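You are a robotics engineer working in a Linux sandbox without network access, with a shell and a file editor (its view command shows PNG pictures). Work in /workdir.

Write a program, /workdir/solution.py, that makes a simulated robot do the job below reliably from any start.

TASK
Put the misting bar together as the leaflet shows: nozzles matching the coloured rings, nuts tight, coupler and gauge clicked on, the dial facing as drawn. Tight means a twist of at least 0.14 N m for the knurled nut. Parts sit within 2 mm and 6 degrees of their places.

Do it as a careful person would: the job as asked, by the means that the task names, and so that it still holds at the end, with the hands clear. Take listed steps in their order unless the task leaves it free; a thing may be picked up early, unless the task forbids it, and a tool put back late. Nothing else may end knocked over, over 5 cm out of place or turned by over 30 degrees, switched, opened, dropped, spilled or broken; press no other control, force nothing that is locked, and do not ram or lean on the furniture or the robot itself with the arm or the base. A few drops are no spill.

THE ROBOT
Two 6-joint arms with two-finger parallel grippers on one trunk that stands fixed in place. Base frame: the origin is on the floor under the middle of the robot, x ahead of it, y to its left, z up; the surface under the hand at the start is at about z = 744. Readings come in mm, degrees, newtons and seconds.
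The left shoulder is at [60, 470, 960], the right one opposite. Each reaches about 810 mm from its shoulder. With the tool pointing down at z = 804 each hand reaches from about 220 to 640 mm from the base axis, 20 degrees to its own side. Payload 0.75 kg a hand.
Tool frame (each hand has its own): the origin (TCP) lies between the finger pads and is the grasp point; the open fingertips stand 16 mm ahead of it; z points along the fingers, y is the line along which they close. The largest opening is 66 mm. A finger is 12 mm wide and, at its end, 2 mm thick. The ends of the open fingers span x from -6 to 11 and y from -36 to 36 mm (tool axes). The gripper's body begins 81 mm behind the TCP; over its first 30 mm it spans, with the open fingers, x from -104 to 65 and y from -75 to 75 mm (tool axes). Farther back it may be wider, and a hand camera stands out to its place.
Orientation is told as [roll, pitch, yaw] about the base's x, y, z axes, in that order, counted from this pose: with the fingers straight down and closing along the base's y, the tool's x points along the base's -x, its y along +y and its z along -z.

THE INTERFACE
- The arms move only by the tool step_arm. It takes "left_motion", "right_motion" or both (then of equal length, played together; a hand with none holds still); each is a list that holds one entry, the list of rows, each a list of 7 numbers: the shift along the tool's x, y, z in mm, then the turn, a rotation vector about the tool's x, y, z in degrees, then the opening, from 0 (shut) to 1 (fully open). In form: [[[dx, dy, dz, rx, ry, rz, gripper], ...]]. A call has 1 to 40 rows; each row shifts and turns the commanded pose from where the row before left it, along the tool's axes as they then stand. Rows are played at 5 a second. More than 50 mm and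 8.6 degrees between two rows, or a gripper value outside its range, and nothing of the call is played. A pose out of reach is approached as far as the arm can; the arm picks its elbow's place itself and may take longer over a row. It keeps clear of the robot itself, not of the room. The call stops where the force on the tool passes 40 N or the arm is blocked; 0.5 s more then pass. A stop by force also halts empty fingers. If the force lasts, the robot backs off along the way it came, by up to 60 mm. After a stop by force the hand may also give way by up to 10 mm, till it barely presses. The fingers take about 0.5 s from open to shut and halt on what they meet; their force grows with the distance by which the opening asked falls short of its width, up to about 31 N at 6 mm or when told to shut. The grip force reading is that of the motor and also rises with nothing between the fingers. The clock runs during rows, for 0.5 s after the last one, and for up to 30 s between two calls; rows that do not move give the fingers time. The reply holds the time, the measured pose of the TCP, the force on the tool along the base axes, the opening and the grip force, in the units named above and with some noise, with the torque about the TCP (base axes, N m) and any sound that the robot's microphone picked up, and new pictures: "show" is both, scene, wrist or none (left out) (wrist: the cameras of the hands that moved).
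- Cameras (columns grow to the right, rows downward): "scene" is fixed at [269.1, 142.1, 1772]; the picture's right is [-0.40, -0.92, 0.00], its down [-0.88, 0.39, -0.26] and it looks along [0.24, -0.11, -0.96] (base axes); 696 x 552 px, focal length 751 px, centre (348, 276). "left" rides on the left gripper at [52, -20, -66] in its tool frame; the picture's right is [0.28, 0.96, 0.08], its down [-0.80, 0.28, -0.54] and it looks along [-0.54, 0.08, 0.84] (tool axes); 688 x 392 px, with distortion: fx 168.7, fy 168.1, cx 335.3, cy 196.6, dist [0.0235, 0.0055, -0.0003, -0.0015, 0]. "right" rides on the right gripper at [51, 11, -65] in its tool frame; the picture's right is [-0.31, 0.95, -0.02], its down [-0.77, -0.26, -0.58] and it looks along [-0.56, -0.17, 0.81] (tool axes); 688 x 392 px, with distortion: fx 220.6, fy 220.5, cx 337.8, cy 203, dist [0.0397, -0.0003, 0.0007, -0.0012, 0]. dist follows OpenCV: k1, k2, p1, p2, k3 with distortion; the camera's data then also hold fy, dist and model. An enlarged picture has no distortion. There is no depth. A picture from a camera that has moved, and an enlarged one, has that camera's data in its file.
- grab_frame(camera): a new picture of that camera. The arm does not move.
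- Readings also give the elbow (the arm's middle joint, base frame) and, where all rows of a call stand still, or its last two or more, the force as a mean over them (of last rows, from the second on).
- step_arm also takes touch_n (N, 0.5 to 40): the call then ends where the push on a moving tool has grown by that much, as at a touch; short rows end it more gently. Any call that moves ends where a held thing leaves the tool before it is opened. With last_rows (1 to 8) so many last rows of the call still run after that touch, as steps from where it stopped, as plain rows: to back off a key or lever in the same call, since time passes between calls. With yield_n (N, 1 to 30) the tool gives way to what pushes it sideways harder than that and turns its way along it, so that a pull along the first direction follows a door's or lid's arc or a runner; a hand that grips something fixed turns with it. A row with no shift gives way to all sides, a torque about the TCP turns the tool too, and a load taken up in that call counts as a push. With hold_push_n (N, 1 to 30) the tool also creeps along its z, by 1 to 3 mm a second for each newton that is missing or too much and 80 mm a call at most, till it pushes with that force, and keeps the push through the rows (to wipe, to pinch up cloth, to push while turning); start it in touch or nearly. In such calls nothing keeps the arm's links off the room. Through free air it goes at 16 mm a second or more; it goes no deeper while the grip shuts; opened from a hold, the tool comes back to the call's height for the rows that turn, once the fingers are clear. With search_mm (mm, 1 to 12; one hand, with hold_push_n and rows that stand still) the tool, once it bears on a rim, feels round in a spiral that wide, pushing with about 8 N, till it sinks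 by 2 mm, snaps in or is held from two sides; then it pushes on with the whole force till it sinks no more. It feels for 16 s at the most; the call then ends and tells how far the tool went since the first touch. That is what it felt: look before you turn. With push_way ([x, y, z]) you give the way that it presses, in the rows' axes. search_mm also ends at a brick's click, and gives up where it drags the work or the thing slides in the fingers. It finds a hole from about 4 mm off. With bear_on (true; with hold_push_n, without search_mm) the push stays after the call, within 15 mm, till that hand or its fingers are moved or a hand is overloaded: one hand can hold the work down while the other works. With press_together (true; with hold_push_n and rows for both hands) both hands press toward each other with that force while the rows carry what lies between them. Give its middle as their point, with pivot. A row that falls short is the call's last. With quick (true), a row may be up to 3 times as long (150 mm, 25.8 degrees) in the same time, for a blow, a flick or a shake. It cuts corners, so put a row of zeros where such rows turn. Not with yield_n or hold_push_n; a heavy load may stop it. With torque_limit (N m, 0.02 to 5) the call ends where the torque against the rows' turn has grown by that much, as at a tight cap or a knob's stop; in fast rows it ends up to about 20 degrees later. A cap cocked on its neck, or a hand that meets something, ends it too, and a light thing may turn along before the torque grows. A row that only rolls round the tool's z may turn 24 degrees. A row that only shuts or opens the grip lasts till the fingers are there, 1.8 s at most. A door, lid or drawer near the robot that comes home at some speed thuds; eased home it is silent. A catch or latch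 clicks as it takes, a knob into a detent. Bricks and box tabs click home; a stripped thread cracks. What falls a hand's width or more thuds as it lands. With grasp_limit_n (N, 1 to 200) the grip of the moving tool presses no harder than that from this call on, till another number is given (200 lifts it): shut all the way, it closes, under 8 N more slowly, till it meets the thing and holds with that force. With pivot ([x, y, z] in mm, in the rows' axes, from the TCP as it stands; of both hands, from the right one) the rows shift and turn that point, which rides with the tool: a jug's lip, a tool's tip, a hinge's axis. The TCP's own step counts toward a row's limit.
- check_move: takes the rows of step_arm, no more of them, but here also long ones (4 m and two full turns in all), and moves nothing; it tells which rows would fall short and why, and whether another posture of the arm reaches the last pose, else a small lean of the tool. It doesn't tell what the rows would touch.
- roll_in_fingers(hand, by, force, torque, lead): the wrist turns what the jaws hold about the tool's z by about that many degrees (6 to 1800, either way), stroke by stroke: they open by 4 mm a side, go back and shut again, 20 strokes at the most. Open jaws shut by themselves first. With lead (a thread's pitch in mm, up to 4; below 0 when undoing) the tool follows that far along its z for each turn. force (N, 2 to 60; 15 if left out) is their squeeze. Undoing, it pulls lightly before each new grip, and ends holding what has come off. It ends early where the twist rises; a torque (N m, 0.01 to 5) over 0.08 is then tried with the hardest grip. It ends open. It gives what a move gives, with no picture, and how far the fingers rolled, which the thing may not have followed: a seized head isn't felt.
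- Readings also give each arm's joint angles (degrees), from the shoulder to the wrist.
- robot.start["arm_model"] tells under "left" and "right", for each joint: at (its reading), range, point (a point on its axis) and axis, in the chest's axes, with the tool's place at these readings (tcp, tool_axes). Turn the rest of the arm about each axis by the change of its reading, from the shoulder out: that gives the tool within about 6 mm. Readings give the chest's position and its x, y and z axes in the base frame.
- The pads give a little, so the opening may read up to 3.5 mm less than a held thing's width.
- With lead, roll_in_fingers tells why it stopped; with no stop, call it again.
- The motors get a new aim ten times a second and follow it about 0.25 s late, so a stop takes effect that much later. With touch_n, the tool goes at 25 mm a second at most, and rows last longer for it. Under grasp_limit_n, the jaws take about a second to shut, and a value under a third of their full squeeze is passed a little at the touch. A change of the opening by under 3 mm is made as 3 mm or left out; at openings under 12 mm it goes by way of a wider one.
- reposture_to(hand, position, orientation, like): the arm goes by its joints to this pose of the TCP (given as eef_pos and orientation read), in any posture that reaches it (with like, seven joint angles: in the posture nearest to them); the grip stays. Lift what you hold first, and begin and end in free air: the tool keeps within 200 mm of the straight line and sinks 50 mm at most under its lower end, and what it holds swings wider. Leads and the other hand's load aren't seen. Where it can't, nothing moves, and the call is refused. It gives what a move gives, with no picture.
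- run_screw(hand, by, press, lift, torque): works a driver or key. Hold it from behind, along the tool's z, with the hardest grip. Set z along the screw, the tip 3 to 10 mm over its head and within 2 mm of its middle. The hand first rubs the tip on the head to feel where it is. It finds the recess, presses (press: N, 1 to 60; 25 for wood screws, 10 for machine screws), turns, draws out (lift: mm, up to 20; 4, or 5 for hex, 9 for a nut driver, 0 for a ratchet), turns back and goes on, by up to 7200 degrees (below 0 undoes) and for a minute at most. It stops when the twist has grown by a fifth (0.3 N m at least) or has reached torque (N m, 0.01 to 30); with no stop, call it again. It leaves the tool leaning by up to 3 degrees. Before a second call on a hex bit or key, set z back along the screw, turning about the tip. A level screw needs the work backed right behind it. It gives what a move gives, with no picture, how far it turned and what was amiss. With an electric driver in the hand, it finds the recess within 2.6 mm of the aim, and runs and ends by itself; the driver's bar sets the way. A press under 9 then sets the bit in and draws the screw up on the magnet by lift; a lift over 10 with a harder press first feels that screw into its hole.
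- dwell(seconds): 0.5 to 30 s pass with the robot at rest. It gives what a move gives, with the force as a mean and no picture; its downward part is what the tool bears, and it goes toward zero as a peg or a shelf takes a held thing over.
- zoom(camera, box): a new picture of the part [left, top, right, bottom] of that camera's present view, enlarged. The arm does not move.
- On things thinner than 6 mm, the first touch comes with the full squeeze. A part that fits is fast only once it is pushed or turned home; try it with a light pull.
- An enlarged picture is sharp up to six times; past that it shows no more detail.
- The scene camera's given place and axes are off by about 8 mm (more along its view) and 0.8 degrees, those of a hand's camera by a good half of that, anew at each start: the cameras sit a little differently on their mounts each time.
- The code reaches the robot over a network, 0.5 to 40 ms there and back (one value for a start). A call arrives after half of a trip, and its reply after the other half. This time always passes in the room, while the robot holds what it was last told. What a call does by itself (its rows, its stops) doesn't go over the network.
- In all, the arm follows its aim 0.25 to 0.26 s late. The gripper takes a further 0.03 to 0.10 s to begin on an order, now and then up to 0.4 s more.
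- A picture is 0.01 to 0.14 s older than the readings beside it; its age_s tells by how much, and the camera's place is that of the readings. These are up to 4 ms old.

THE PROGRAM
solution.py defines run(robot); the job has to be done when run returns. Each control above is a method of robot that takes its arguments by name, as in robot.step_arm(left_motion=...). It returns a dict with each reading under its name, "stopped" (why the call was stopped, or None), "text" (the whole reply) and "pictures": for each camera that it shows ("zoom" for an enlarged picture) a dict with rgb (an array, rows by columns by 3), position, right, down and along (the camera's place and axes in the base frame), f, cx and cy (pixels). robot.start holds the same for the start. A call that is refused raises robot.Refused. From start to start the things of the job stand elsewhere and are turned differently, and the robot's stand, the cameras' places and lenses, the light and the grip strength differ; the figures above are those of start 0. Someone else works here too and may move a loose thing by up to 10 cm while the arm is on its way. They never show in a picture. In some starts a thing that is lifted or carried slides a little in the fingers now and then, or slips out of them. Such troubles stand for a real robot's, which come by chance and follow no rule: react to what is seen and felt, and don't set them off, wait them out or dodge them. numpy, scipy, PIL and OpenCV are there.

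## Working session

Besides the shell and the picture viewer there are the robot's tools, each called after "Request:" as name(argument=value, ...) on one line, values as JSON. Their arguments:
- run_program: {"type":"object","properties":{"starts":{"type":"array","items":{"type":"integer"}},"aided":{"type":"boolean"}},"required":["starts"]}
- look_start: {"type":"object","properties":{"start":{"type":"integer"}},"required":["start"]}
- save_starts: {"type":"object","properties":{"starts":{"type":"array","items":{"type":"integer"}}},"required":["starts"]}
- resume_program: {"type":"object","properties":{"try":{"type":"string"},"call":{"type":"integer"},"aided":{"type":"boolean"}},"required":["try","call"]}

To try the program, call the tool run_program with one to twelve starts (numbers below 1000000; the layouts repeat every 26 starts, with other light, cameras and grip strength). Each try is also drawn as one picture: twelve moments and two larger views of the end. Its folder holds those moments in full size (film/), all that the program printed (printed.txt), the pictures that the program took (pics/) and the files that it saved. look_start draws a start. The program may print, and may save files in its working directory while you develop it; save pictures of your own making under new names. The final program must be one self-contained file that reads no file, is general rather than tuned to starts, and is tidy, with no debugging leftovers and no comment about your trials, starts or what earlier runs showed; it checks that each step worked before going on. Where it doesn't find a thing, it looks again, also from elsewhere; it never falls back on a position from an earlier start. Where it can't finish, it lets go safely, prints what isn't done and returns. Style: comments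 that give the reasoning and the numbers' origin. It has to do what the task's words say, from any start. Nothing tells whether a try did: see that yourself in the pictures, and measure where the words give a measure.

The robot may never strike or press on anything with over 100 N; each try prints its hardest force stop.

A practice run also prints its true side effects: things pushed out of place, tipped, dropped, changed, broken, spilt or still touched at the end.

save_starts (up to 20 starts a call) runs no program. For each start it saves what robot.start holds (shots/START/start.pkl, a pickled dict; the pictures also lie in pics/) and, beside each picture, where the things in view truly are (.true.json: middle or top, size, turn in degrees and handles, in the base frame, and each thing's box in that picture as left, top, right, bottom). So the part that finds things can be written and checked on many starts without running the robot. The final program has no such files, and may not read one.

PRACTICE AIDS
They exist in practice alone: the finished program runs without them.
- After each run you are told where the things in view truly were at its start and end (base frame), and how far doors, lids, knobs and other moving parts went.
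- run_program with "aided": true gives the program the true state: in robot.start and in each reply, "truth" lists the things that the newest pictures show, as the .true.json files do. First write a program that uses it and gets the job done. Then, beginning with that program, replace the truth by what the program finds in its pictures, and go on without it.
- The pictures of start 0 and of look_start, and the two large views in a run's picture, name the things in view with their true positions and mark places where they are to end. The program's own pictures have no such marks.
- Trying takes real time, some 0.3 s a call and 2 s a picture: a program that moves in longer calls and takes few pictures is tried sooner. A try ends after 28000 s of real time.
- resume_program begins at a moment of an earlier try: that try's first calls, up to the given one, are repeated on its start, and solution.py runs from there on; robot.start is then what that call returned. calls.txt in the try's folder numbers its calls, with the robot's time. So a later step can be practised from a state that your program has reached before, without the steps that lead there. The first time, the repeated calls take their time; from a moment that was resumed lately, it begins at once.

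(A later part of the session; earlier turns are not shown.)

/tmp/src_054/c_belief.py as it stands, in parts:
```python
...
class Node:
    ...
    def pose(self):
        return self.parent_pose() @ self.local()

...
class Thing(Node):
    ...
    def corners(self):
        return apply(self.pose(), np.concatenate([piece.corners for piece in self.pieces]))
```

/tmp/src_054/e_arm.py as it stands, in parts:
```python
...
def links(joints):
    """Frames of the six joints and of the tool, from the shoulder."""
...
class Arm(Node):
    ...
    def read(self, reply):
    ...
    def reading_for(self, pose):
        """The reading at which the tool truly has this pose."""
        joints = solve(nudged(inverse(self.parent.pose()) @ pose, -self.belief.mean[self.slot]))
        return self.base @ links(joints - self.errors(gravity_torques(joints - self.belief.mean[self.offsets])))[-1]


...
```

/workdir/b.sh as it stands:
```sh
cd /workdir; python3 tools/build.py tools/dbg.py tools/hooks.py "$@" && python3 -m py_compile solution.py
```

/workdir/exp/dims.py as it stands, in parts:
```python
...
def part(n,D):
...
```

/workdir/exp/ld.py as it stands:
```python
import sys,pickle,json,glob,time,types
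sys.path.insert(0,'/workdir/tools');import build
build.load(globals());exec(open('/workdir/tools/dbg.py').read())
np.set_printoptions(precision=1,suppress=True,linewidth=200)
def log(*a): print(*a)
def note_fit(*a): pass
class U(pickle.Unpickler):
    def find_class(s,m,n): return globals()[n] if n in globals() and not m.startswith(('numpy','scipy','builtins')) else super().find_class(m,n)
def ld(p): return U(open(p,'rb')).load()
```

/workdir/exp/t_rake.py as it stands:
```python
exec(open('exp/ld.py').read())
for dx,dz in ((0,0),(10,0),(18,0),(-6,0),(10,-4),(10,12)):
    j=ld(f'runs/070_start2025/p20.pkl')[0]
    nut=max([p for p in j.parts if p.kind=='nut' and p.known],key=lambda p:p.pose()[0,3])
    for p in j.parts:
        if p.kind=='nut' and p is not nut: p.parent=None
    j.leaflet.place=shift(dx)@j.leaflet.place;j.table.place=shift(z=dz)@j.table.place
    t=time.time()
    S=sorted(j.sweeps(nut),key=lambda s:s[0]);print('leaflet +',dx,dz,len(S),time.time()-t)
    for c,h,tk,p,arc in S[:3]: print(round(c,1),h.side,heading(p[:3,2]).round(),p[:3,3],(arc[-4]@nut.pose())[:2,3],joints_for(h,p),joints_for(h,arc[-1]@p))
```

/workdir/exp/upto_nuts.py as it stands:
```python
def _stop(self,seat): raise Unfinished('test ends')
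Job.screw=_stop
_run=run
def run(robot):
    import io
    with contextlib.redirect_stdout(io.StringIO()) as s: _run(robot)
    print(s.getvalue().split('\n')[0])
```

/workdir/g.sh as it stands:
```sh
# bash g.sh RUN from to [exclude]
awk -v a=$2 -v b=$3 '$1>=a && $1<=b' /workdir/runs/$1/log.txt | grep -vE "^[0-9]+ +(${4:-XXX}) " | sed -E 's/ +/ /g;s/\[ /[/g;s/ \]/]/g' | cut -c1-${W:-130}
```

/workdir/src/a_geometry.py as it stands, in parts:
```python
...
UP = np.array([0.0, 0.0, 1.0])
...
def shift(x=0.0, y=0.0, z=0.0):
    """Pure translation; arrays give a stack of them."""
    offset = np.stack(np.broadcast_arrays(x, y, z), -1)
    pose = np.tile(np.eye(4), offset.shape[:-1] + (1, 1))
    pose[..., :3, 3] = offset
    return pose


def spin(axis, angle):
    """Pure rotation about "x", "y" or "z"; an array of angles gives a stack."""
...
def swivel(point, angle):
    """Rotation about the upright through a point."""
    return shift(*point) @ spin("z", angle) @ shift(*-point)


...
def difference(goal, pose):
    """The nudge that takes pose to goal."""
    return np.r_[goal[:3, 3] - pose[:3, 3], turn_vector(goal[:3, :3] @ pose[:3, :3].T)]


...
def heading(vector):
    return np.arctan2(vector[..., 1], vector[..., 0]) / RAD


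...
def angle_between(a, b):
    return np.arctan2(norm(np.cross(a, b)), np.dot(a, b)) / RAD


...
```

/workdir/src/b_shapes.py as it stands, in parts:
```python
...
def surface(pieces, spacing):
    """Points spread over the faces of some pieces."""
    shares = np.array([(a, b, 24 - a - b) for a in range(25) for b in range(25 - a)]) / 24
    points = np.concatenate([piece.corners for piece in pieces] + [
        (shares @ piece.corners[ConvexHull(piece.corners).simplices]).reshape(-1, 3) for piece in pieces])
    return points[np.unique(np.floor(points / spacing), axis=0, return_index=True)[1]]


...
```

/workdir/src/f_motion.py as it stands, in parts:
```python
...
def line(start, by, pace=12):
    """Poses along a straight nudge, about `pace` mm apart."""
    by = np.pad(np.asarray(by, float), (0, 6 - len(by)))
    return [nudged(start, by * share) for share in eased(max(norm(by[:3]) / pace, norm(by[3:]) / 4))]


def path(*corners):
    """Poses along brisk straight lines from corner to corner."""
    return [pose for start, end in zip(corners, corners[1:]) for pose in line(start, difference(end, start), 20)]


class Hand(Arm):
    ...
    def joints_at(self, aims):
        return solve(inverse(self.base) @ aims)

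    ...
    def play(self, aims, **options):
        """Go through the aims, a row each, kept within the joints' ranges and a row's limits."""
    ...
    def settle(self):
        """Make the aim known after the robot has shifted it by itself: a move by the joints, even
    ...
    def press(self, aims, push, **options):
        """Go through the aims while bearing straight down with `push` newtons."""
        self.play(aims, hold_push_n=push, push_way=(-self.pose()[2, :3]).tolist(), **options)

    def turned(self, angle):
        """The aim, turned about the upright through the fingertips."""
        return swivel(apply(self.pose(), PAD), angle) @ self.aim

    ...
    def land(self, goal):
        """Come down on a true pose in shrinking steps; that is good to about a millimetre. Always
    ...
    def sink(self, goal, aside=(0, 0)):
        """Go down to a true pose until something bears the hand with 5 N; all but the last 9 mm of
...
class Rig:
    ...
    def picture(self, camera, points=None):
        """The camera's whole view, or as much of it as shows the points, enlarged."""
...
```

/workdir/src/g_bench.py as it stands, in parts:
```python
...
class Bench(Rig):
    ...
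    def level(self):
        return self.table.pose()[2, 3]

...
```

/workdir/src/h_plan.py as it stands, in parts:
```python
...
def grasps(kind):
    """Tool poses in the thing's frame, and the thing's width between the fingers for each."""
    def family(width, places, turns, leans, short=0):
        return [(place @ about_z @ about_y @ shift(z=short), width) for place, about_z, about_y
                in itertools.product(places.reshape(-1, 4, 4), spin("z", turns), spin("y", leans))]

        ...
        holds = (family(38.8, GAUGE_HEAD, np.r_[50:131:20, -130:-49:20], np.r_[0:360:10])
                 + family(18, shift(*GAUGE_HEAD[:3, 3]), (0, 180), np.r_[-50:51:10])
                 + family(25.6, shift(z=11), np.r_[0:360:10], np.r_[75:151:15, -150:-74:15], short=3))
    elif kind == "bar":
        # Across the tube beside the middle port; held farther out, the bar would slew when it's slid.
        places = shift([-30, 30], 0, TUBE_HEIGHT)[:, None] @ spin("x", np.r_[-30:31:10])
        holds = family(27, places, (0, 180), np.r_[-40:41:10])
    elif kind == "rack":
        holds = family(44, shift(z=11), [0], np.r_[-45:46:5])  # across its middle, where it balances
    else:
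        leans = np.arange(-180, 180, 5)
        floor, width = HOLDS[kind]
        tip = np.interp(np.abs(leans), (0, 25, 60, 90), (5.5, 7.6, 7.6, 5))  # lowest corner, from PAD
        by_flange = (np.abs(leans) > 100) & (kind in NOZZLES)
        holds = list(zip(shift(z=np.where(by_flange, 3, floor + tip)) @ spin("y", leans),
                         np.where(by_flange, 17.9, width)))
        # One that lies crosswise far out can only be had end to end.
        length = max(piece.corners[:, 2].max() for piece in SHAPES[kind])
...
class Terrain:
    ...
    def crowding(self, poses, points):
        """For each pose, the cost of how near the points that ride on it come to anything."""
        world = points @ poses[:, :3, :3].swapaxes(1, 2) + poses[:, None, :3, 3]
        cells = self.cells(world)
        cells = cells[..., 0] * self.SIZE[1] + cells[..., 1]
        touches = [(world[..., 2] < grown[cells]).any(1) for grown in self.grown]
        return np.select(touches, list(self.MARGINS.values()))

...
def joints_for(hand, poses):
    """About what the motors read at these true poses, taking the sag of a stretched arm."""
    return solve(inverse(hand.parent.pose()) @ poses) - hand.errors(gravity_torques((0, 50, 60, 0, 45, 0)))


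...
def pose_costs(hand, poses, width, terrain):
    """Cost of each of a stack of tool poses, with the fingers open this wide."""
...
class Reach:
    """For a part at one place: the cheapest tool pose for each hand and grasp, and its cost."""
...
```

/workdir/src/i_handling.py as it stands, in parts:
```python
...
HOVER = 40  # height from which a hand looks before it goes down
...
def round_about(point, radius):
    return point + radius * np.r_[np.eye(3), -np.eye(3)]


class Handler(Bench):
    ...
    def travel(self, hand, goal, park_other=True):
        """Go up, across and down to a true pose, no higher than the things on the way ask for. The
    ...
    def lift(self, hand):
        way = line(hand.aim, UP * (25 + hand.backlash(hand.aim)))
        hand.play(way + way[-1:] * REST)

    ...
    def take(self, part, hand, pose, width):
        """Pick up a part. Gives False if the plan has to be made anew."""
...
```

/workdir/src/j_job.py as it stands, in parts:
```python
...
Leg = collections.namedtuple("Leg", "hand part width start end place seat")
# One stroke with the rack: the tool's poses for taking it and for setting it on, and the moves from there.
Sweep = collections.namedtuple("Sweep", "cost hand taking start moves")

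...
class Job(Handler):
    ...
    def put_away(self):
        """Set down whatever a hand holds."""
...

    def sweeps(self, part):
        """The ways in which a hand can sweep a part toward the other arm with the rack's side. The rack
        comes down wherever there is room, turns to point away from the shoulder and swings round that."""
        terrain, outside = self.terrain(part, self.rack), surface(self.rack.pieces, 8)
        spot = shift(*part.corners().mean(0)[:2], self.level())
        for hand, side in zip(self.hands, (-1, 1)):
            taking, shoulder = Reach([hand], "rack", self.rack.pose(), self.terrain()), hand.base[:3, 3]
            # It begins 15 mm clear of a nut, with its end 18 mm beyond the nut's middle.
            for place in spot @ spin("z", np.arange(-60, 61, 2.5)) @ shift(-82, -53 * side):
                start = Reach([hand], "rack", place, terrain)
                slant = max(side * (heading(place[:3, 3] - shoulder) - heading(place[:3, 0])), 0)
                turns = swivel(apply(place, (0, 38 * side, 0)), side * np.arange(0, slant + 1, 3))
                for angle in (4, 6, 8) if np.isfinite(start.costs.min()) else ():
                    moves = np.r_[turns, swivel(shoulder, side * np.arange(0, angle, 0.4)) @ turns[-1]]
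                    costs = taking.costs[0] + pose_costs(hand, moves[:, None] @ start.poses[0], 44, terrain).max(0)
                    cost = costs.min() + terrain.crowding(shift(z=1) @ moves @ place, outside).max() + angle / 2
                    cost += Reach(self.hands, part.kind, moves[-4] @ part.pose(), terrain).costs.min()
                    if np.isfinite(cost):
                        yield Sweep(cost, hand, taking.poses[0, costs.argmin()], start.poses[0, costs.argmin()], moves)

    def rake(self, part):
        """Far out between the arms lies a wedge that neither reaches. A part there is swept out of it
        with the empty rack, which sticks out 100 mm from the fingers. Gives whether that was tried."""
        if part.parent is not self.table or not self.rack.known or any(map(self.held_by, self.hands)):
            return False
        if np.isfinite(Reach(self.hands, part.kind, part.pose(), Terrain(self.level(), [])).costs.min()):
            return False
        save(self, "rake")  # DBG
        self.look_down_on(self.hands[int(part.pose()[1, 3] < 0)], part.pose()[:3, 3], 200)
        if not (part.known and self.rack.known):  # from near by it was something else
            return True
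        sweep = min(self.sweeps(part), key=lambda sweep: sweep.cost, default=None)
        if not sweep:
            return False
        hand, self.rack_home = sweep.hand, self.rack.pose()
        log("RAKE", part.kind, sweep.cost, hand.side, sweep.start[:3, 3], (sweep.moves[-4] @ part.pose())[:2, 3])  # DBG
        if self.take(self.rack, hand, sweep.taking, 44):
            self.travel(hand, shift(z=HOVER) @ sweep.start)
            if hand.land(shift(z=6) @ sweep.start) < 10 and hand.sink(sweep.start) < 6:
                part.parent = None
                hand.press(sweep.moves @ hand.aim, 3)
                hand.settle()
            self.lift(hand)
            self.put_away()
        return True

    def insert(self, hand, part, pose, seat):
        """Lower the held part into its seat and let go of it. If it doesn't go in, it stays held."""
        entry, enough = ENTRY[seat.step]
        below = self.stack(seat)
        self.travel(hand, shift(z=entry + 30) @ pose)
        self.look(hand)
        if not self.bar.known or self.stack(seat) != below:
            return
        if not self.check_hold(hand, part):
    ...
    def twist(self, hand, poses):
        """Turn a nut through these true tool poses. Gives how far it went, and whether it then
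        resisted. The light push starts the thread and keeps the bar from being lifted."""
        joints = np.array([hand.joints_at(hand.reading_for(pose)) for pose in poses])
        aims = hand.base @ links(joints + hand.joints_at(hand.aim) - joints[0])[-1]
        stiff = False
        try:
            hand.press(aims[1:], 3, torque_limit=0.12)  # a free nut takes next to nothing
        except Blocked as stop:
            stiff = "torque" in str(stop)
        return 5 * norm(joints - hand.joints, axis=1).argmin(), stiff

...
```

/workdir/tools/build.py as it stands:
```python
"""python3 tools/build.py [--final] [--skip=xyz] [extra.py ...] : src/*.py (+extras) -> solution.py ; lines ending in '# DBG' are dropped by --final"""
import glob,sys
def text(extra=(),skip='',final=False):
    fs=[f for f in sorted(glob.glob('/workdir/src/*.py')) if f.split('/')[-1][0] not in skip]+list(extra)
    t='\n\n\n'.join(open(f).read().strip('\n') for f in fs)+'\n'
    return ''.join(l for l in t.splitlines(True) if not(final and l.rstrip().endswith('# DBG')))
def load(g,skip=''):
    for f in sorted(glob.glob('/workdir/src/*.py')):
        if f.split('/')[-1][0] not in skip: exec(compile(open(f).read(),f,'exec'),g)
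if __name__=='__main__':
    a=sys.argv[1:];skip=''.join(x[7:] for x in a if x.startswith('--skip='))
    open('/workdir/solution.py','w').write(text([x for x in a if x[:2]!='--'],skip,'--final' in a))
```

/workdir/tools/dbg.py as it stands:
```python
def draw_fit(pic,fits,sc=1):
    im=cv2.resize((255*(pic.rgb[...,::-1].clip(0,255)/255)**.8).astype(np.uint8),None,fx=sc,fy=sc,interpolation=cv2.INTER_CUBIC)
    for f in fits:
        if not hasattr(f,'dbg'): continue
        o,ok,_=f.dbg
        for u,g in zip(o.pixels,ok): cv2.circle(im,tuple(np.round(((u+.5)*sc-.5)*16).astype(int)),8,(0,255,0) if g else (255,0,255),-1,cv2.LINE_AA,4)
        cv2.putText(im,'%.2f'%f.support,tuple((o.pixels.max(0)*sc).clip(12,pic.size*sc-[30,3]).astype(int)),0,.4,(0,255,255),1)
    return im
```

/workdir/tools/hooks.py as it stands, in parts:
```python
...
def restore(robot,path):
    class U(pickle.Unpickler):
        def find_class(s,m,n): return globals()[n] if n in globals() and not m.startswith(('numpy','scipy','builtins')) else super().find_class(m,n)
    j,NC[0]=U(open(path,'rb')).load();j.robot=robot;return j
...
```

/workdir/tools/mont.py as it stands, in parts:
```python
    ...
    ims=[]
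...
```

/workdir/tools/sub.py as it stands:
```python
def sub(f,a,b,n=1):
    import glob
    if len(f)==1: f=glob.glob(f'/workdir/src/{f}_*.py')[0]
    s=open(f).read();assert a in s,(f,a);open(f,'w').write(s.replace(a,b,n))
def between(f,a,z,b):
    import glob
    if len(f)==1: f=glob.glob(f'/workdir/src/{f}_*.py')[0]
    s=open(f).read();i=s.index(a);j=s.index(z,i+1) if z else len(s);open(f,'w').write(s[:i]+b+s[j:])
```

```bash
cd /workdir && python3 - <<'E'
import sys;sys.path.insert(0,'tools')
from sub import *
sub('h','''        holds = family(44, shift(z=11), [0], np.r_[-45:46:5])  # across its middle, where it balances
''','''        holds = family(44, shift(-20, 0, 11), [0], np.r_[-45:-29:5])  # so near its middle it doesn't droop
''')
between('j','    def sweeps(self','    def rake(self','''    def sweeps(self, part):
        """The ways in which a hand can sweep a part toward the other arm with the rack's side. The rack
        comes down at any slant that there is room for, and ends pointing away from the shoulder."""
        terrain, outside = self.terrain(part, self.rack), surface(self.rack.pieces, 8)
        spot = shift(*part.corners().mean(0)[:2], self.level())
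        for hand, side in zip(self.hands, (-1, 1)):
            taking, shoulder = Reach([hand], "rack", self.rack.pose(), self.terrain()), hand.base[:3, 3]
            # The rack begins 15 mm clear of a nut and juts 18 mm beyond its middle. In the end that is
            # 40 mm, since a slanting rack also pushes the nut outward.
            radial = spot @ spin("z", heading(spot[:3, 3] - shoulder)) @ shift(-60, -38 * side)
            for swing in swivel(shoulder, side * np.array([5, 7, 9])):
                fetching = Reach(self.hands, part.kind, swing @ part.pose(), terrain).costs.min()
                for place in spot @ spin("z", np.arange(-60, 61, 2.5)) @ shift(-82, -53 * side):
                    way = np.array(line(place, difference(swing @ radial, place), 5))
                    poses = way[:, None] @ grasps("rack")[0]
                    costs = taking.costs[0] + pose_costs(hand, poses, 44, terrain).max(0)
                    cost = costs.min() + terrain.crowding(shift(z=1) @ way, outside).max() + fetching
                    if np.isfinite(cost):
                        yield Sweep(cost, hand, taking.poses[0, costs.argmin()], poses[:, costs.argmin()])

''')
between('j','        hand, self.rack_home = sweep.hand','    def insert(self','''        hand, start, self.rack_home = sweep.hand, sweep.poses[0], self.rack.pose()
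        log("RAKE", part.kind, sweep.cost, hand.side, start[:3, 3], heading(start[:3, 2]), sweep.poses[-1, :3, 3])  # DBG
        if self.take(self.rack, hand, sweep.taking, 44):
            self.travel(hand, shift(z=HOVER) @ start)
            if hand.land(shift(z=6) @ start) < 10 and hand.sink(start) < 6:
                part.parent = None
                hand.press(hand.aims_along(sweep.poses)[0], 3)
                hand.settle()
            self.lift(hand)
            self.put_away()
        return True

''')
sub('j','''# One stroke with the rack: the tool's poses for taking it and for setting it on, and the moves from there.
Sweep = collections.namedtuple("Sweep", "cost hand taking start moves")''','''# One stroke with the rack: the tool's pose for taking the rack, and its poses along the stroke.
Sweep = collections.namedtuple("Sweep", "cost hand taking poses")''')
sub('j','which sticks out 100 mm','which sticks out 120 mm')
sub('j','''        joints = np.array([hand.joints_at(hand.reading_for(pose)) for pose in poses])
        aims = hand.base @ links(joints + hand.joints_at(hand.aim) - joints[0])[-1]
''','''        aims, joints = hand.aims_along(poses)
''')
sub('f','''    def turned(self, angle):''','''    def aims_along(self, poses):
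        """The aims that lead on from here through these true poses, and what the joints will read."""
        joints = np.array([self.joints_at(self.reading_for(pose)) for pose in poses])
        return self.base @ links(joints + self.joints_at(self.aim) - joints[0])[-1], joints

    def turned(self, angle):''')
sub('exp/t_rake.py','for c,h,tk,p,arc in S[:3]: print(round(c,1),h.side,heading(p[:3,2]).round(),p[:3,3],(arc[-4]@nut.pose())[:2,3],joints_for(h,p),joints_for(h,arc[-1]@p))','for c,h,tk,P in S[:3]: p=P[0];print(round(c,1),h.side,heading(p[:3,2]).round(),angle_between(p[:3,2],-UP).round(),p[:3,3],P[-1,:3,3],len(P),joints_for(h,p),joints_for(h,P[-1]))')
E
python3 exp/t_rake.py
```

```text
leaflet + 0 0 7 0.8002414703369141
5.7 left 2.0 40.0 [593.4  66.2 756.2] [589.5   9.7 756.2] 16 [-45.9  66.5  46.3  42.8  45.9 -68. ] [-41.   65.9  47.5  -4.2  26.8  11.4]
5.9 left -0.0 40.0 [595.6  70.9 756.2] [589.5   9.7 756.2] 16 [-45.   64.9  49.7  43.   42.6 -66.4] [-41.   65.9  47.5  -4.2  26.8  11.4]
6.4 left 4.0 40.0 [591.4  61.4 756.2] [589.5   9.7 756.2] 15 [-46.7  68.4  42.3  42.4  49.5 -69.2] [-41.   65.9  47.5  -4.2  26.8  11.4]
leaflet + 10 0 7 0.7541086673736572
4.9 left -0.0 40.0 [595.6  70.9 756.2] [589.5   9.7 756.2] 16 [-45.   64.9  49.7  43.   42.6 -66.4] [-41.   65.9  47.5  -4.2  26.8  11.4]
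5.3 left 2.0 40.0 [593.4  66.2 756.2] [589.5   9.7 756.2] 16 [-45.9  66.5  46.3  42.8  45.9 -68. ] [-41.   65.9  47.5  -4.2  26.8  11.4]
6.4 left 4.0 40.0 [591.4  61.4 756.2] [589.5   9.7 756.2] 15 [-46.7  68.4  42.3  42.4  49.5 -69.2] [-41.   65.9  47.5  -4.2  26.8  11.4]
leaflet + 18 0 7 0.72170090675354
4.9 left -0.0 40.0 [595.6  70.9 756.2] [589.5   9.7 756.2] 16 [-45.   64.9  49.7  43.   42.6 -66.4] [-41.   65.9  47.5  -4.2  26.8  11.4]
5.3 left 2.0 40.0 [593.4  66.2 756.2] [589.5   9.7 756.2] 16 [-45.9  66.5  46.3  42.8  45.9 -68. ] [-41.   65.9  47.5  -4.2  26.8  11.4]
6.4 left 4.0 40.0 [591.4  61.4 756.2] [589.5   9.7 756.2] 15 [-46.7  68.4  42.3  42.4  49.5 -69.2] [-41.   65.9  47.5  -4.2  26.8  11.4]
leaflet + -6 0 4 0.7141392230987549
7.4 left 4.0 40.0 [591.4  61.4 756.2] [589.5   9.7 756.2] 15 [-46.7  68.4  42.3  42.4  49.5 -69.2] [-41.   65.9  47.5  -4.2  26.8  11.4]
8.3 left 2.0 40.0 [593.4  66.2 756.2] [589.5   9.7 756.2] 16 [-45.9  66.5  46.3  42.8  45.9 -68. ] [-41.   65.9  47.5  -4.2  26.8  11.4]
8.6 left 4.0 40.0 [591.6  61.4 756.2] [605.2  28.4 756.2] 12 [-46.7  68.3  42.6  42.4  49.2 -69. ] [-39.   65.9  47.5  -4.2  26.8  11.4]
leaflet + 10 -4 7 0.6964573860168457
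5.0 left -0.0 40.0 [595.6  70.9 752.2] [589.5   9.7 752.2] 16 [-45.   65.4  49.5  43.2  42.4 -66.7] [-41.   66.4  47.3  -4.2  26.6  11.5]
5.4 left 2.0 40.0 [593.4  66.2 752.2] [589.5   9.7 752.2] 16 [-45.9  67.   46.1  43.   45.7 -68.3] [-41.   66.4  47.3  -4.2  26.6  11.5]
6.7 left 4.0 40.0 [591.4  61.4 752.2] [589.5   9.7 752.2] 15 [-46.7  68.9  42.1  42.6  49.3 -69.5] [-41.   66.4  47.3  -4.2  26.6  11.5]
leaflet + 10 12 10 0.7320516109466553
4.8 left -0.0 40.0 [595.6  70.9 768.2] [589.5   9.7 768.2] 16 [-45.   63.4  50.2  42.3  43.3 -65.5] [-41.   64.5  48.1  -4.   27.7  11.3]
5.0 left 2.0 40.0 [593.4  66.2 768.2] [589.5   9.7 768.2] 16 [-45.9  65.   46.9  42.2  46.6 -67.2] [-41.   64.5  48.1  -4.   27.7  11.3]
5.8 left 4.0 40.0 [591.4  61.4 768.2] [589.5   9.7 768.2] 15 [-46.7  66.9  43.   41.9  50.1 -68.5] [-41.   64.5  48.1  -4.   27.7  11.3]
```

```bash
cd /workdir && bash b.sh exp/upto_nuts.py
```

```text
(no output)
```

Request:
run_program(starts=[2103,2025,75,1089])

```text
start 2103: the program ran to its end; ended at 807 s after 475 calls; force stops 0; side effects: none; picture: runs/100_start2103/film.png
truly, at the start (base frame, mm): misting bar middle [547.0, 345.0, 780.0], turned -89.0 degrees; strainer middle [703.0, 559.0, 767.0], turned 37.0 degrees; red nozzle middle [412.0, 80.0, 758.0], turned -24.0 degrees; strainer middle [377.0, 634.0, 767.0], turned -131.0 degrees; yellow nozzle middle [305.0, 157.0, 758.0], turned -53.0 degrees; strainer middle [464.0, 456.0, 767.0], turned -159.0 degrees; green nozzle middle [398.0, 360.0, 758.0], turned -26.0 degrees; strainer middle [628.0, 275.0, 767.0], turned 180.0 degrees; green nozzle middle [297.0, 580.0, 758.0], turned -50.0 degrees; strainer middle [452.0, 278.0, 767.0], turned -10.0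 degrees; yellow nozzle middle [400.0, 149.0, 758.0], turned 72.0 degrees; knurled nut middle [304.0, 379.0, 759.0], turned 107.0 degrees; knurled nut middle [425.0, 28.0, 759.0], turned 178.0 degrees; knurled nut middle [701.0, 19.0, 759.0], turned -171.0 degrees; knurled nut middle [347.0, 239.0, 759.0], turned 115.0 degrees; knurled nut middle [536.0, 40.0, 759.0], turned -22.0 degrees
truly, at the end (base frame, mm): misting bar middle [539.0, 345.0, 780.0], turned -88.0 degrees; red nozzle middle [536.0, 465.0, 831.0], turned -112.0 degrees; yellow nozzle middle [537.0, 405.0, 831.0], turned -132.0 degrees; green nozzle middle [541.0, 285.0, 831.0], turned -123.0 degrees; green nozzle middle [539.0, 345.0, 831.0], turned -162.0 degrees; yellow nozzle middle [543.0, 226.0, 831.0], turned 132.0 degrees; knurled nut middle [536.0, 465.0, 823.0], turned 39.0 degrees; knurled nut middle [539.0, 345.0, 823.0], turned -11.0 degrees; knurled nut middle [543.0, 225.0, 823.0], turned 75.0 degrees; knurled nut middle [537.0, 405.0, 823.0], turned 24.0 degrees; knurled nut middle [541.0, 285.0, 823.0], turned -40.0 degrees; hose coupler middle [675.0, 334.0, 761.0], turned 112.0 degrees; pressure gauge middle [676.0, 193.0, 760.0], turned 93.0 degrees; strainer holder middle [422.0, 527.0, 758.0], turned -105.0 degrees; clementine middle [494.0, -595.0, 778.0], turned -96.0 degrees; clementine middle [496.0, -663.0, 778.0], turned 48.0 degrees
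Stopped: test ends.

start 2025: the program ran to its end; ended at 1094 s after 600 calls; force stops 0; side effects: none; picture: runs/100_start2025/film.png
truly, at the start (base frame, mm): misting bar middle [547.0, 345.0, 766.0], turned -89.0 degrees; strainer middle [703.0, 559.0, 753.0], turned 37.0 degrees; red nozzle middle [412.0, 80.0, 744.0], turned -24.0 degrees; strainer middle [377.0, 634.0, 753.0], turned -131.0 degrees; yellow nozzle middle [305.0, 157.0, 744.0], turned -53.0 degrees; strainer middle [464.0, 456.0, 753.0], turned -159.0 degrees; green nozzle middle [398.0, 360.0, 744.0], turned -26.0 degrees; strainer middle [628.0, 275.0, 753.0], turned 180.0 degrees; green nozzle middle [297.0, 580.0, 744.0], turned -50.0 degrees; strainer middle [452.0, 278.0, 753.0], turned -10.0 degrees; yellow nozzle middle [400.0, 149.0, 744.0], turned 72.0 degrees; knurled nut middle [304.0, 379.0, 745.0], turned 107.0 degrees; knurled nut middle [425.0, 28.0, 745.0], turned 178.0 degrees; knurled nut middle [701.0, 19.0, 745.0], turned -171.0 degrees; knurled nut middle [347.0, 239.0, 745.0], turned 115.0 degrees; knurled nut middle [536.0, 40.0, 745.0], turned -22.0 degrees
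truly, at the end (base frame, mm): misting bar middle [537.0, 348.0, 766.0], turned -89.0 degrees; red nozzle middle [536.0, 467.0, 817.0], turned 151.0 degrees; yellow nozzle middle [537.0, 408.0, 817.0], turned -144.0 degrees; green nozzle middle [537.0, 287.0, 817.0], turned -106.0 degrees; green nozzle middle [537.0, 348.0, 817.0], turned -34.0 degrees; yellow nozzle middle [538.0, 228.0, 817.0], turned -78.0 degrees; knurled nut middle [536.0, 468.0, 809.0], turned 57.0 degrees; knurled nut middle [537.0, 348.0, 809.0], turned 128.0 degrees; knurled nut middle [538.0, 228.0, 809.0], turned 97.0 degrees; knurled nut middle [536.0, 408.0, 809.0], turned 24.0 degrees; knurled nut middle [537.0, 288.0, 809.0], turned -42.0 degrees; hose coupler middle [675.0, 334.0, 747.0], turned 112.0 degrees; pressure gauge middle [676.0, 193.0, 746.0], turned 93.0 degrees; strainer holder middle [422.0, 527.0, 744.0], turned -105.0 degrees; clementine middle [494.0, -595.0, 764.0], turned -96.0 degrees; clementine middle [496.0, -663.0, 764.0], turned 48.0 degrees
Stopped: test ends.

start 75: the program ran to its end; ended at 1376 s after 653 calls; force stops 0; side effects: none; picture: runs/100_start75/film.png
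truly, at the start (base frame, mm): misting bar middle [547.0, 345.0, 764.0], turned -89.0 degrees; strainer middle [703.0, 559.0, 751.0], turned 37.0 degrees; red nozzle middle [412.0, 80.0, 742.0], turned -24.0 degrees; strainer middle [377.0, 634.0, 751.0], turned -131.0 degrees; yellow nozzle middle [305.0, 157.0, 742.0], turned -53.0 degrees; strainer middle [464.0, 456.0, 751.0], turned -159.0 degrees; green nozzle middle [398.0, 360.0, 742.0], turned -26.0 degrees; strainer middle [628.0, 275.0, 751.0], turned 180.0 degrees; green nozzle middle [297.0, 580.0, 742.0], turned -50.0 degrees; strainer middle [452.0, 278.0, 751.0], turned -10.0 degrees; yellow nozzle middle [400.0, 149.0, 742.0], turned 72.0 degrees; knurled nut middle [304.0, 379.0, 743.0], turned 107.0 degrees; knurled nut middle [425.0, 28.0, 743.0], turned 178.0 degrees; knurled nut middle [701.0, 19.0, 743.0], turned -171.0 degrees; knurled nut middle [347.0, 239.0, 743.0], turned 115.0 degrees; knurled nut middle [536.0, 40.0, 743.0], turned -22.0 degrees
truly, at the end (base frame, mm): misting bar middle [535.0, 346.0, 764.0], turned -87.0 degrees; strainer middle [542.0, 226.0, 793.0], turned -62.0 degrees; red nozzle middle [527.0, 465.0, 815.0], turned -39.0 degrees; yellow nozzle middle [531.0, 406.0, 815.0], turned -148.0 degrees; green nozzle middle [539.0, 286.0, 815.0], turned -115.0 degrees; green nozzle middle [534.0, 346.0, 815.0], turned 83.0 degrees; yellow nozzle middle [542.0, 226.0, 815.0], turned -18.0 degrees; knurled nut middle [528.0, 466.0, 807.0], turned 69.0 degrees; knurled nut middle [535.0, 346.0, 807.0], turned -6.0 degrees; knurled nut middle [292.0, 889.0, 748.0], turned 0.0 degrees; knurled nut middle [531.0, 406.0, 807.0], turned 47.0 degrees; knurled nut middle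 [538.0, 286.0, 807.0], turned -59.0 degrees; hose coupler middle [675.0, 334.0, 745.0], turned 112.0 degrees; pressure gauge middle [676.0, 193.0, 744.0], turned 93.0 degrees; strainer holder middle [421.0, 527.0, 742.0], turned -105.0 degrees; clementine middle [494.0, -595.0, 762.0], turned -96.0 degrees
Stopped: no nut was found.

start 1089: the program ran to its end; ended at 892 s after 544 calls; force stops 1, the hardest at 40 N; side effects: none; picture: runs/100_start1089/film.png
truly, at the start (base frame, mm): misting bar middle [547.0, 345.0, 765.0], turned -89.0 degrees; strainer middle [703.0, 559.0, 751.0], turned 37.0 degrees; red nozzle middle [412.0, 80.0, 742.0], turned -24.0 degrees; strainer middle [377.0, 634.0, 751.0], turned -131.0 degrees; yellow nozzle middle [305.0, 157.0, 742.0], turned -53.0 degrees; strainer middle [464.0, 456.0, 751.0], turned -159.0 degrees; green nozzle middle [398.0, 360.0, 742.0], turned -26.0 degrees; strainer middle [628.0, 275.0, 751.0], turned 180.0 degrees; green nozzle middle [297.0, 580.0, 742.0], turned -50.0 degrees; strainer middle [452.0, 278.0, 751.0], turned -10.0 degrees; yellow nozzle middle [400.0, 149.0, 742.0], turned 72.0 degrees; knurled nut middle [304.0, 379.0, 743.0], turned 107.0 degrees; knurled nut middle [425.0, 28.0, 743.0], turned 178.0 degrees; knurled nut middle [701.0, 19.0, 743.0], turned -171.0 degrees; knurled nut middle [347.0, 239.0, 743.0], turned 115.0 degrees; knurled nut middle [536.0, 40.0, 743.0], turned -22.0 degrees
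truly, at the end (base frame, mm): misting bar middle [532.0, 345.0, 765.0], turned -90.0 degrees; red nozzle middle [531.0, 464.0, 815.0], turned -151.0 degrees; yellow nozzle middle [532.0, 405.0, 815.0], turned -147.0 degrees; green nozzle middle [533.0, 285.0, 815.0], turned -114.0 degrees; green nozzle middle [532.0, 345.0, 815.0], turned -166.0 degrees; yellow nozzle middle [533.0, 225.0, 815.0], turned -8.0 degrees; knurled nut middle [531.0, 465.0, 807.0], turned 53.0 degrees; knurled nut middle [532.0, 345.0, 807.0], turned -10.0 degrees; knurled nut middle [533.0, 225.0, 807.0], turned 51.0 degrees; knurled nut middle [531.0, 405.0, 807.0], turned 72.0 degrees; knurled nut middle [532.0, 285.0, 807.0], turned -74.0 degrees; hose coupler middle [675.0, 334.0, 746.0], turned 112.0 degrees; pressure gauge middle [676.0, 193.0, 745.0], turned 93.0 degrees; strainer holder middle [421.0, 526.0, 743.0], turned -105.0 degrees; clementine middle [494.0, -595.0, 763.0], turned -96.0 degrees; clementine middle [562.0, -593.0, 763.0], turned -134.0 degrees
Stopped: test ends.
```

```bash
cd /workdir; for s in 2103 2025 75 1089; do echo == $s; sed -n '/SAVED rake/,$p' runs/100_start$s/log.txt | grep -E "RAKE|LEG|wedged|inserted|BLOCK|AFRESH|ROOM|unseat|reseat|took|heard|gone|PULL" | cut -c1-130 | head -42; done
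```

```text
== 2103
391 RAKE nut 4.91 left [594.5  68.2 767.1] 2.05 [590.7  11.4 767.1]
398 took rack 43.70 44
427 LEG nut [ 653.9 -103.1] right cost 7.0 to [430.   65.  745.9] lean [40. 40.]
434 took nut 30.90 31.60
445 LEG nut [428.9  65.5] left cost 0.0 to 120 lean [0. 0.]
454 took nut 30.40 31.60
469 inserted nut 120 -0.18
470 wedged? [ 0.2 -0.   0. ] 0.20 1.49
474 AFRESH 0
474 AFRESH 60
== 2025
518 RAKE nut 4.80 left [607.8  84.3 756.4] -10.21 [590.4   5.3 756.4]
525 took rack 43.80 44
548 LEG nut [644.3 -97. ] right cost 6.9 to [430.   65.  735.3] lean [40. 40.]
555 took nut 30.80 31.60
567 LEG nut [431.4  65.9] left cost 0.0 to 120 lean [0. 0.]
580 took nut 30.80 31.60
594 inserted nut 120 0.38
595 wedged? [-0.2  0.1  0.1] 0.28 0.28
599 AFRESH 0
599 AFRESH 60
== 75
464 RAKE nut 4.90 left [598.5  75.2 753.7] -2.85 [589.9   9.3 753.7]
471 took rack 43.90 44
486 TEXT step_arm heard: thud
499 LEG nut [ 325.8 -280.1] right cost 5.9 to [430.   65.  732.6] lean [30. 30.]
502 gone nut [ 325.9 -280.1  732.4]
543 AFRESH 0
556 LEG nut [289.9 874.9] left cost 0.0 to 120 lean [0. 0.]
567 took nut 21.10 31.60
612 AFRESH 60
== 1089
441 RAKE nut 5.31 left [595.   72.  755.6] -0.42 [589.   10.9 755.6]
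448 took rack 43.70 44
472 LEG nut [ 649.4 -101.4] right cost 6.9 to [430.   65.  734.4] lean [40. 40.]
479 took nut 30.80 31.60
491 LEG nut [431.3  64.3] left cost 0.0 to 120 lean [0. 0.]
506 took nut 30.20 31.60
520 BLOCKED stopped in row 7 (left hand): the force on the tool passed its limit at 40 N (the readings are from after the stop); t
524 LEG nut [537.3 224.4] left cost 0.0 to 120 lean [90.  0.]
538 inserted nut 120 0.11
539 wedged? [ 0.5  0.  -0.2] 0.50 0.64
543 AFRESH 0
543 AFRESH 60
```

View /workdir/runs/100_start75/film.png

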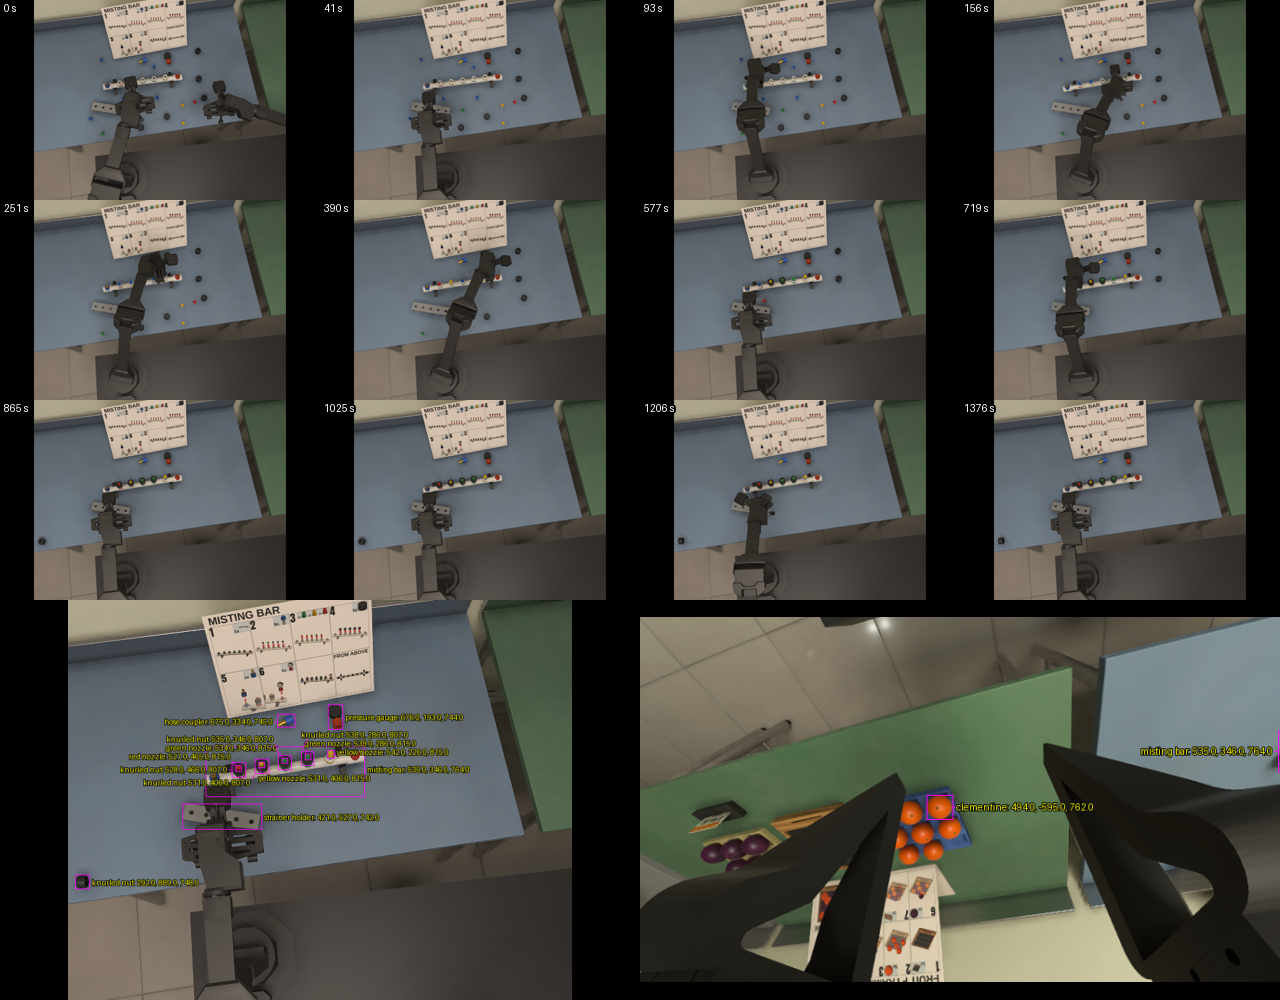

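```bash
cd /workdir && W=190 bash g.sh runs/100_start75 464 490 2>/dev/null | head -30; W=190 bash g.sh 100_start75 464 490 2>/dev/null | head -30; echo; W=190 bash g.sh 100_start1089 448 465 | head -14;  W=190 bash g.sh 100_start2103 398 418 | head -14; sed -n 471,488p runs/100_start75/calls.txt | tr '\n' ';'; ls runs/100_start75/pics | grep -E '^4[6-9].*png' | tr '\n' ' '; ls runs/100_start75/d04[6-9]*; sed -n '25,80p' tools/hooks.py | cut -c1-220
```

```text
464 see left lea1.00/63 gau0.89/190 nut1.00/120
464 RAKE nut 4.90 left [598.5 75.2 753.7] -2.85 [589.9 9.3 753.7]
466 see left 
466 land left [-1.1 0.3 -41.1 0.2 -0.1 0.8] [-0.4 0.5 -1.1] 124.61 2.40
467 land left [5.8 -1.7 -11.5 -0.1 -0.9 -0.4] [5. -1. 2.2] 124.53 3.30
468 land left [0.7 -0.3 -4.6 -0.1 -0.9 -0.5] [5.8 -1.2 1.7] 123.06 3.50
469 land left [-0.6 -0.2 -0.1 -0.2 -0.9 -0.5] [5.2 -1.4 1.6] 122.59 4.00
469 landed 0 [-0.6 -0.2 -0.1 -0.2 -0.9 -0.5]
471 took rack 43.90 44
473 land left [2.6 -2.8 -25.3 -0.5 -1.1 -0.3] [2.6 -2.8 8.7] 53.54 0.10
474 land left [2.5 -2.9 -4. -0.6 -0.5 -0.3] [5. -5.4 13.5] 53.40 1.70
475 land left [2.9 -2.9 -0.3 -0.6 -0.6 -0.3] [6.1 -6.6 14.6] 53.30 2.00
475 land left [2.9 -2.9 -0.3 -0.6 -0.6 -0.3] [6.1 -6.6 14.6] 53.30 2.00
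475 landed 0 [2.9 -2.9 -0.3 -0.6 -0.6 -0.3]
476 land left [3.7 -2.7 -17.3 -0.4 -0.9 -0.2] [3.6 -3. 10.6] 54.11 -0.10
477 land left [3.2 -2.3 -1.6 -0.7 -0.8 0.1] [7.5 -4.4 15.1] 53.35 1.90
478 land left [2.5 -2.2 -0.7 -0.6 -0.7 0.1] [7.6 -4.2 14.9] 53.16 1.30
478 land left [2.5 -2.2 -0.7 -0.6 -0.7 0.1] [7.6 -4.2 14.9] 53.16 1.30
478 landed 1 [2.5 -2.2 -0.7 -0.6 -0.7 0.1]
479 land left [4.3 -2. -18.7 -0.4 -1. 0.1] [4.2 -2.3 9.3] 54.38 0.00
480 land left [3. -3.5 -0.6 -0.8 -0.7 -0.2] [7.2 -5.6 15.2] 53.47 1.80
480 land left [3. -3.5 -0.6 -0.8 -0.7 -0.2] [7.2 -5.6 15.2] 53.47 1.80
480 land left [3. -3.5 -0.6 -0.8 -0.7 -0.2] [7.2 -5.6 15.2] 53.47 1.80
480 landed 2 [3. -3.5 -0.6 -0.8 -0.7 -0.2]
481 sink [-0.8 1.8 2.2 0.6 0.5 0.2] [4.8 -6.4 15.2] [-9. 9.3 1.2]
482 sink [0.6 -0.3 0.2 0.4 0.3 0.2] [3.8 -5.5 13.9] [-9.1 8.7 2.2]
486 TEXT step_arm heard: thud
488 see left 
489 see left rac0.54/56 rac0.54/56
489 land left [0.8 1.1 -33.3 0.3 0.3 0.4] [0.5 0.5 1.] 124.46 1.20

448 took rack 43.70 44
450 land left [4.2 -2.9 -19.5 -0.9 -1.4 -0.1] [4.2 -2.8 14.5] 51.05 1.50
451 land left [1.9 -2.1 -5.5 -0.5 -0.4 -0.1] [6.4 -4.3 15.8] 50.86 1.30
452 land left [0.4 -0.6 -3.9 -0.3 -0.2 -0.] [5.9 -4.1 13.9] 49.99 0.50
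453 land left [0.1 -0.7 0.1 -0.4 -0.3 -0.2] [6. -4.7 14.1] 49.40 1.60
453 landed 0 [0.1 -0.7 0.1 -0.4 -0.3 -0.2]
454 sink [-0.1 1. -0. 0.5 0.3 0.3] [4.8 -6.6 15.5] [-7.5 7.1 1.4]
460 see left 
461 see left rac0.73/55
461 land left [1.7 -1. -33. 0.3 0.1 0.3] [1.7 -0.2 1.9] 124.47 0.30
462 land left [5.2 -0.8 -10. -0.1 -0.5 -0.1] [6.2 -1.8 3.8] 124.14 1.30
463 land left [-0.6 0.6 -3.9 -0.2 -0.6 0.1] [5.8 -0.5 3.3] 122.64 1.50
464 land left [-0.8 0.4 -1.6 -0.1 -0.3 -0.1] [4.9 -0. 1.8] 122.56 1.60
465 landed 0 [-1.2 0.7 0. 0. -0.2 -0.]
398 took rack 43.70 44
400 land left [4.2 -1.1 -23.8 -0.4 -1. -0.1] [4.1 -1.1 10.2] 48.45 0.00
401 land left [3.2 -2.7 -1.8 -1. -0.8 -0.3] [7.4 -3.5 16.7] 47.73 0.80
402 land left [2.6 -3. -0.5 -1. -0.8 -0.3] [7.4 -3.8 16.9] 47.53 1.10
402 land left [2.6 -3. -0.5 -1. -0.8 -0.3] [7.4 -3.8 16.9] 47.53 1.10
402 landed 0 [2.6 -3. -0.5 -1. -0.8 -0.3]
403 land left [3.8 -3. -15.9 -0.6 -1.3 -0.1] [3.8 -3.2 12.1] 48.54 0.80
404 land left [1.1 -3.7 -4.1 -0.5 -0.2 -0.3] [4.8 -5.3 13.6] 48.46 0.10
405 land left [2.9 -2.2 1.1 -0.7 -0.4 -0.2] [5.2 -6.6 16.1] 48.05 1.30
405 land left [2.9 -2.2 1.1 -0.7 -0.4 -0.2] [5.2 -6.6 16.1] 48.05 1.30
405 landed 1 [2.9 -2.2 1.1 -0.7 -0.4 -0.2]
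406 land left [5.1 -1. -16.8 -0.8 -1.1 -0.] [5.1 -1.2 11.3] 48.24 0.60
407 land left [0.9 -0.7 -3.3 -0. -0.1 -0.] [5.8 -1.5 13.9] 47.95 -0.20
408 land left [1.5 -2.1 1.3 -0.4 -0.4 0.1] [7. -3.4 16.4] 48.00 1.40
471 807.6 s step_arm;472 809.5 s step_arm;473 816.8 s step_arm;474 817.9 s step_arm;475 818.6 s step_arm;476 820.8 s step_arm;477 822.0 s step_arm;478 822.7 s step_arm;479 824.8 s step_arm;480 826.0 s step_arm;481 828.1 s step_arm;482 829.6 s step_arm;483 833.6 s step_arm;484 834.4 s reposture_to;485 836.7 s step_arm;486 845.4 s step_arm;487 846.5 s step_arm;488 846.5 s grab_frame;461_left.png 462_zoom.png 474_left.png 477_left.png 478_zoom.png 480_left.png 494_left.png 495_zoom.png runs/100_start75/d0461.jpg
runs/100_start75/d0462.jpg
runs/100_start75/d0464.jpg
runs/100_start75/d0466.jpg
runs/100_start75/d0488.jpg
runs/100_start75/d0489.jpg
runs/100_start75/d0497.jpg
runs/100_start75/d0499.jpg
```

```bash
cd /workdir; rm -f v/a.png; R=runs/100_start75; python3 tools/mont.py v/a.png 2 0.9 $R/d0464.jpg $R/d0466.jpg $R/d0488.jpg runs/100_start1089/d0460.jpg; sed -n '25,80p' tools/hooks.py | cut -c1-220; grep -n "SAVED" $R/log.txt; grep -E "wedged|inserted|BLOCK|unseat|reseat|heard|gone|PULL|ROOM" runs/100_start2025/log.txt | cut -c1-100 | head -40
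```

```text
17:33 SAVED prep
148:158 SAVED p10
259:265 SAVED p20
468:462 SAVED rake
14 gone nut [693.6   8.9 737.5]
86 inserted strainer -120 0.37
112 inserted strainer 0 0.71
138 inserted strainer 60 0.99
163 inserted strainer -60 2.41
187 inserted strainer 120 0.56
208 inserted red nozzle -120 -0.82
228 inserted yellow nozzle -60 0.19
249 inserted green nozzle 60 -0.01
276 inserted yellow nozzle 120 -0.16
297 inserted green nozzle 0 -0.11
322 inserted nut -60 -0.62
323 wedged? [-0.1  2.4  0.4] 2.41 1.01
324 TEXT step_arm heard: thud
326 unseated green nozzle 0
326 unseated yellow nozzle 120
331 gone green nozzle [442.8 275.1 735.2]
331 gone yellow nozzle [452.5 228.3 735.2]
355 inserted yellow nozzle 120 0.59
369 unseated red nozzle -120
376 inserted green nozzle 0 0.22
385 gone red nozzle [475.6 458.2 735.2]
431 inserted red nozzle -120 -0.26
458 inserted nut 0 0.59
459 wedged? [-0.1  0.1  0.3] 0.11 0.57
485 inserted nut -120 -0.53
486 wedged? [ 0.3  0.1 -0.6] 0.29 0.87
511 inserted nut 60 0.40
512 wedged? [ 0.2  0.3 -0.1] 0.36 0.12
594 inserted nut 120 0.38
595 wedged? [-0.2  0.1  0.1] 0.28 0.28
```

View /workdir/v/a.png

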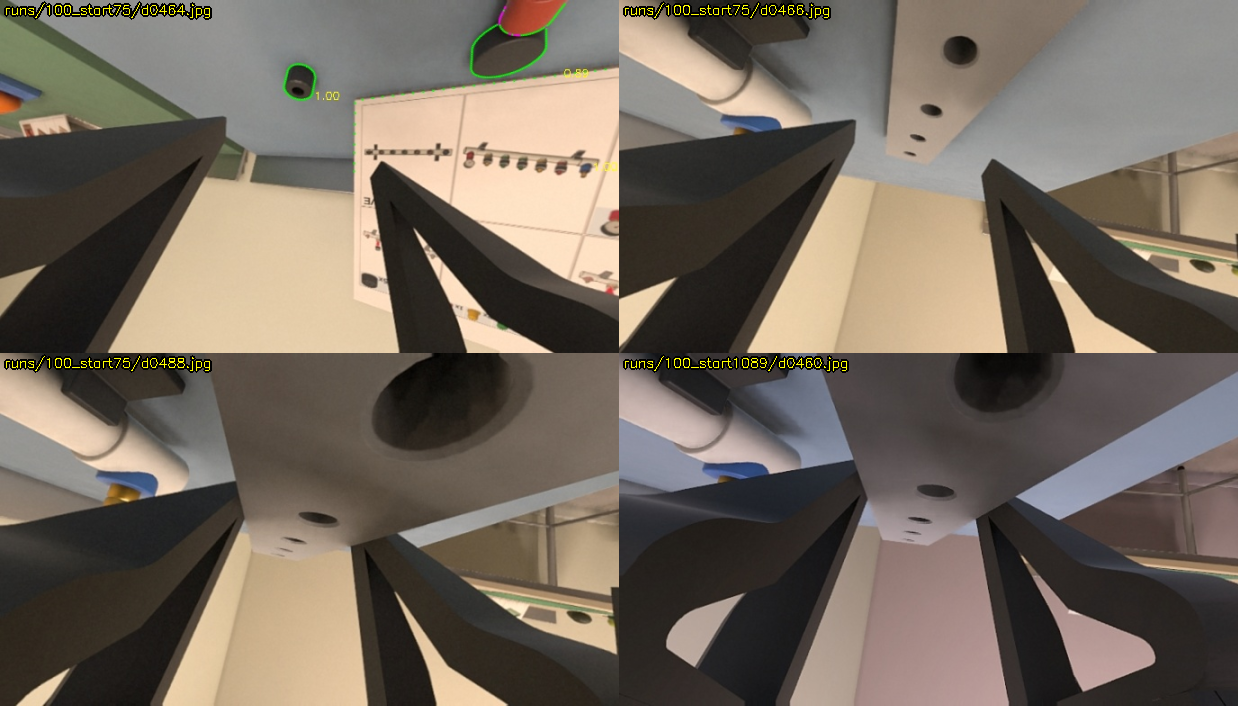

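```bash
cd /workdir && cat > exp/x26.py <<'E'
BACK=0
def run(robot):
    j=restore(robot,'/workdir/runs/100_start75/rake.pkl')
    for h in j.hands: h.read(robot.start);h.aim=h.reading.copy()
    hand=j.hands[0];hand.opening=0
    def show(tag):
        j.picture(j.scene,round_about(np.array([640,-70,750.]),70))
        t=robot.grab_frame(camera='left')['truth'];t=t['things'] if isinstance(t,dict) else t
        u=robot.grab_frame(camera='scene')['truth'];u=u['things'] if isinstance(u,dict) else u
        print(tag,hand.force,hand.pose()[:3,3],{(x['name'][-6:],*x['centre'],x.get('tilt'),x.get('turn',x.get('yaw'))) for x in t+u if x.get('centre') and x['centre'][1]<100 and x['centre'][1]>-300})
    show('start')
    if BACK: hand.play(line(hand.aim,BACK*hand.pose()[:3,1]*(1,1,0)*np.sign(hand.pose()[1,1]),5));show('back')
    j.lift(hand);show('lift')
    j.lift(hand);show('lift')
E
bash b.sh exp/x26.py
```

```text
(no output)
```

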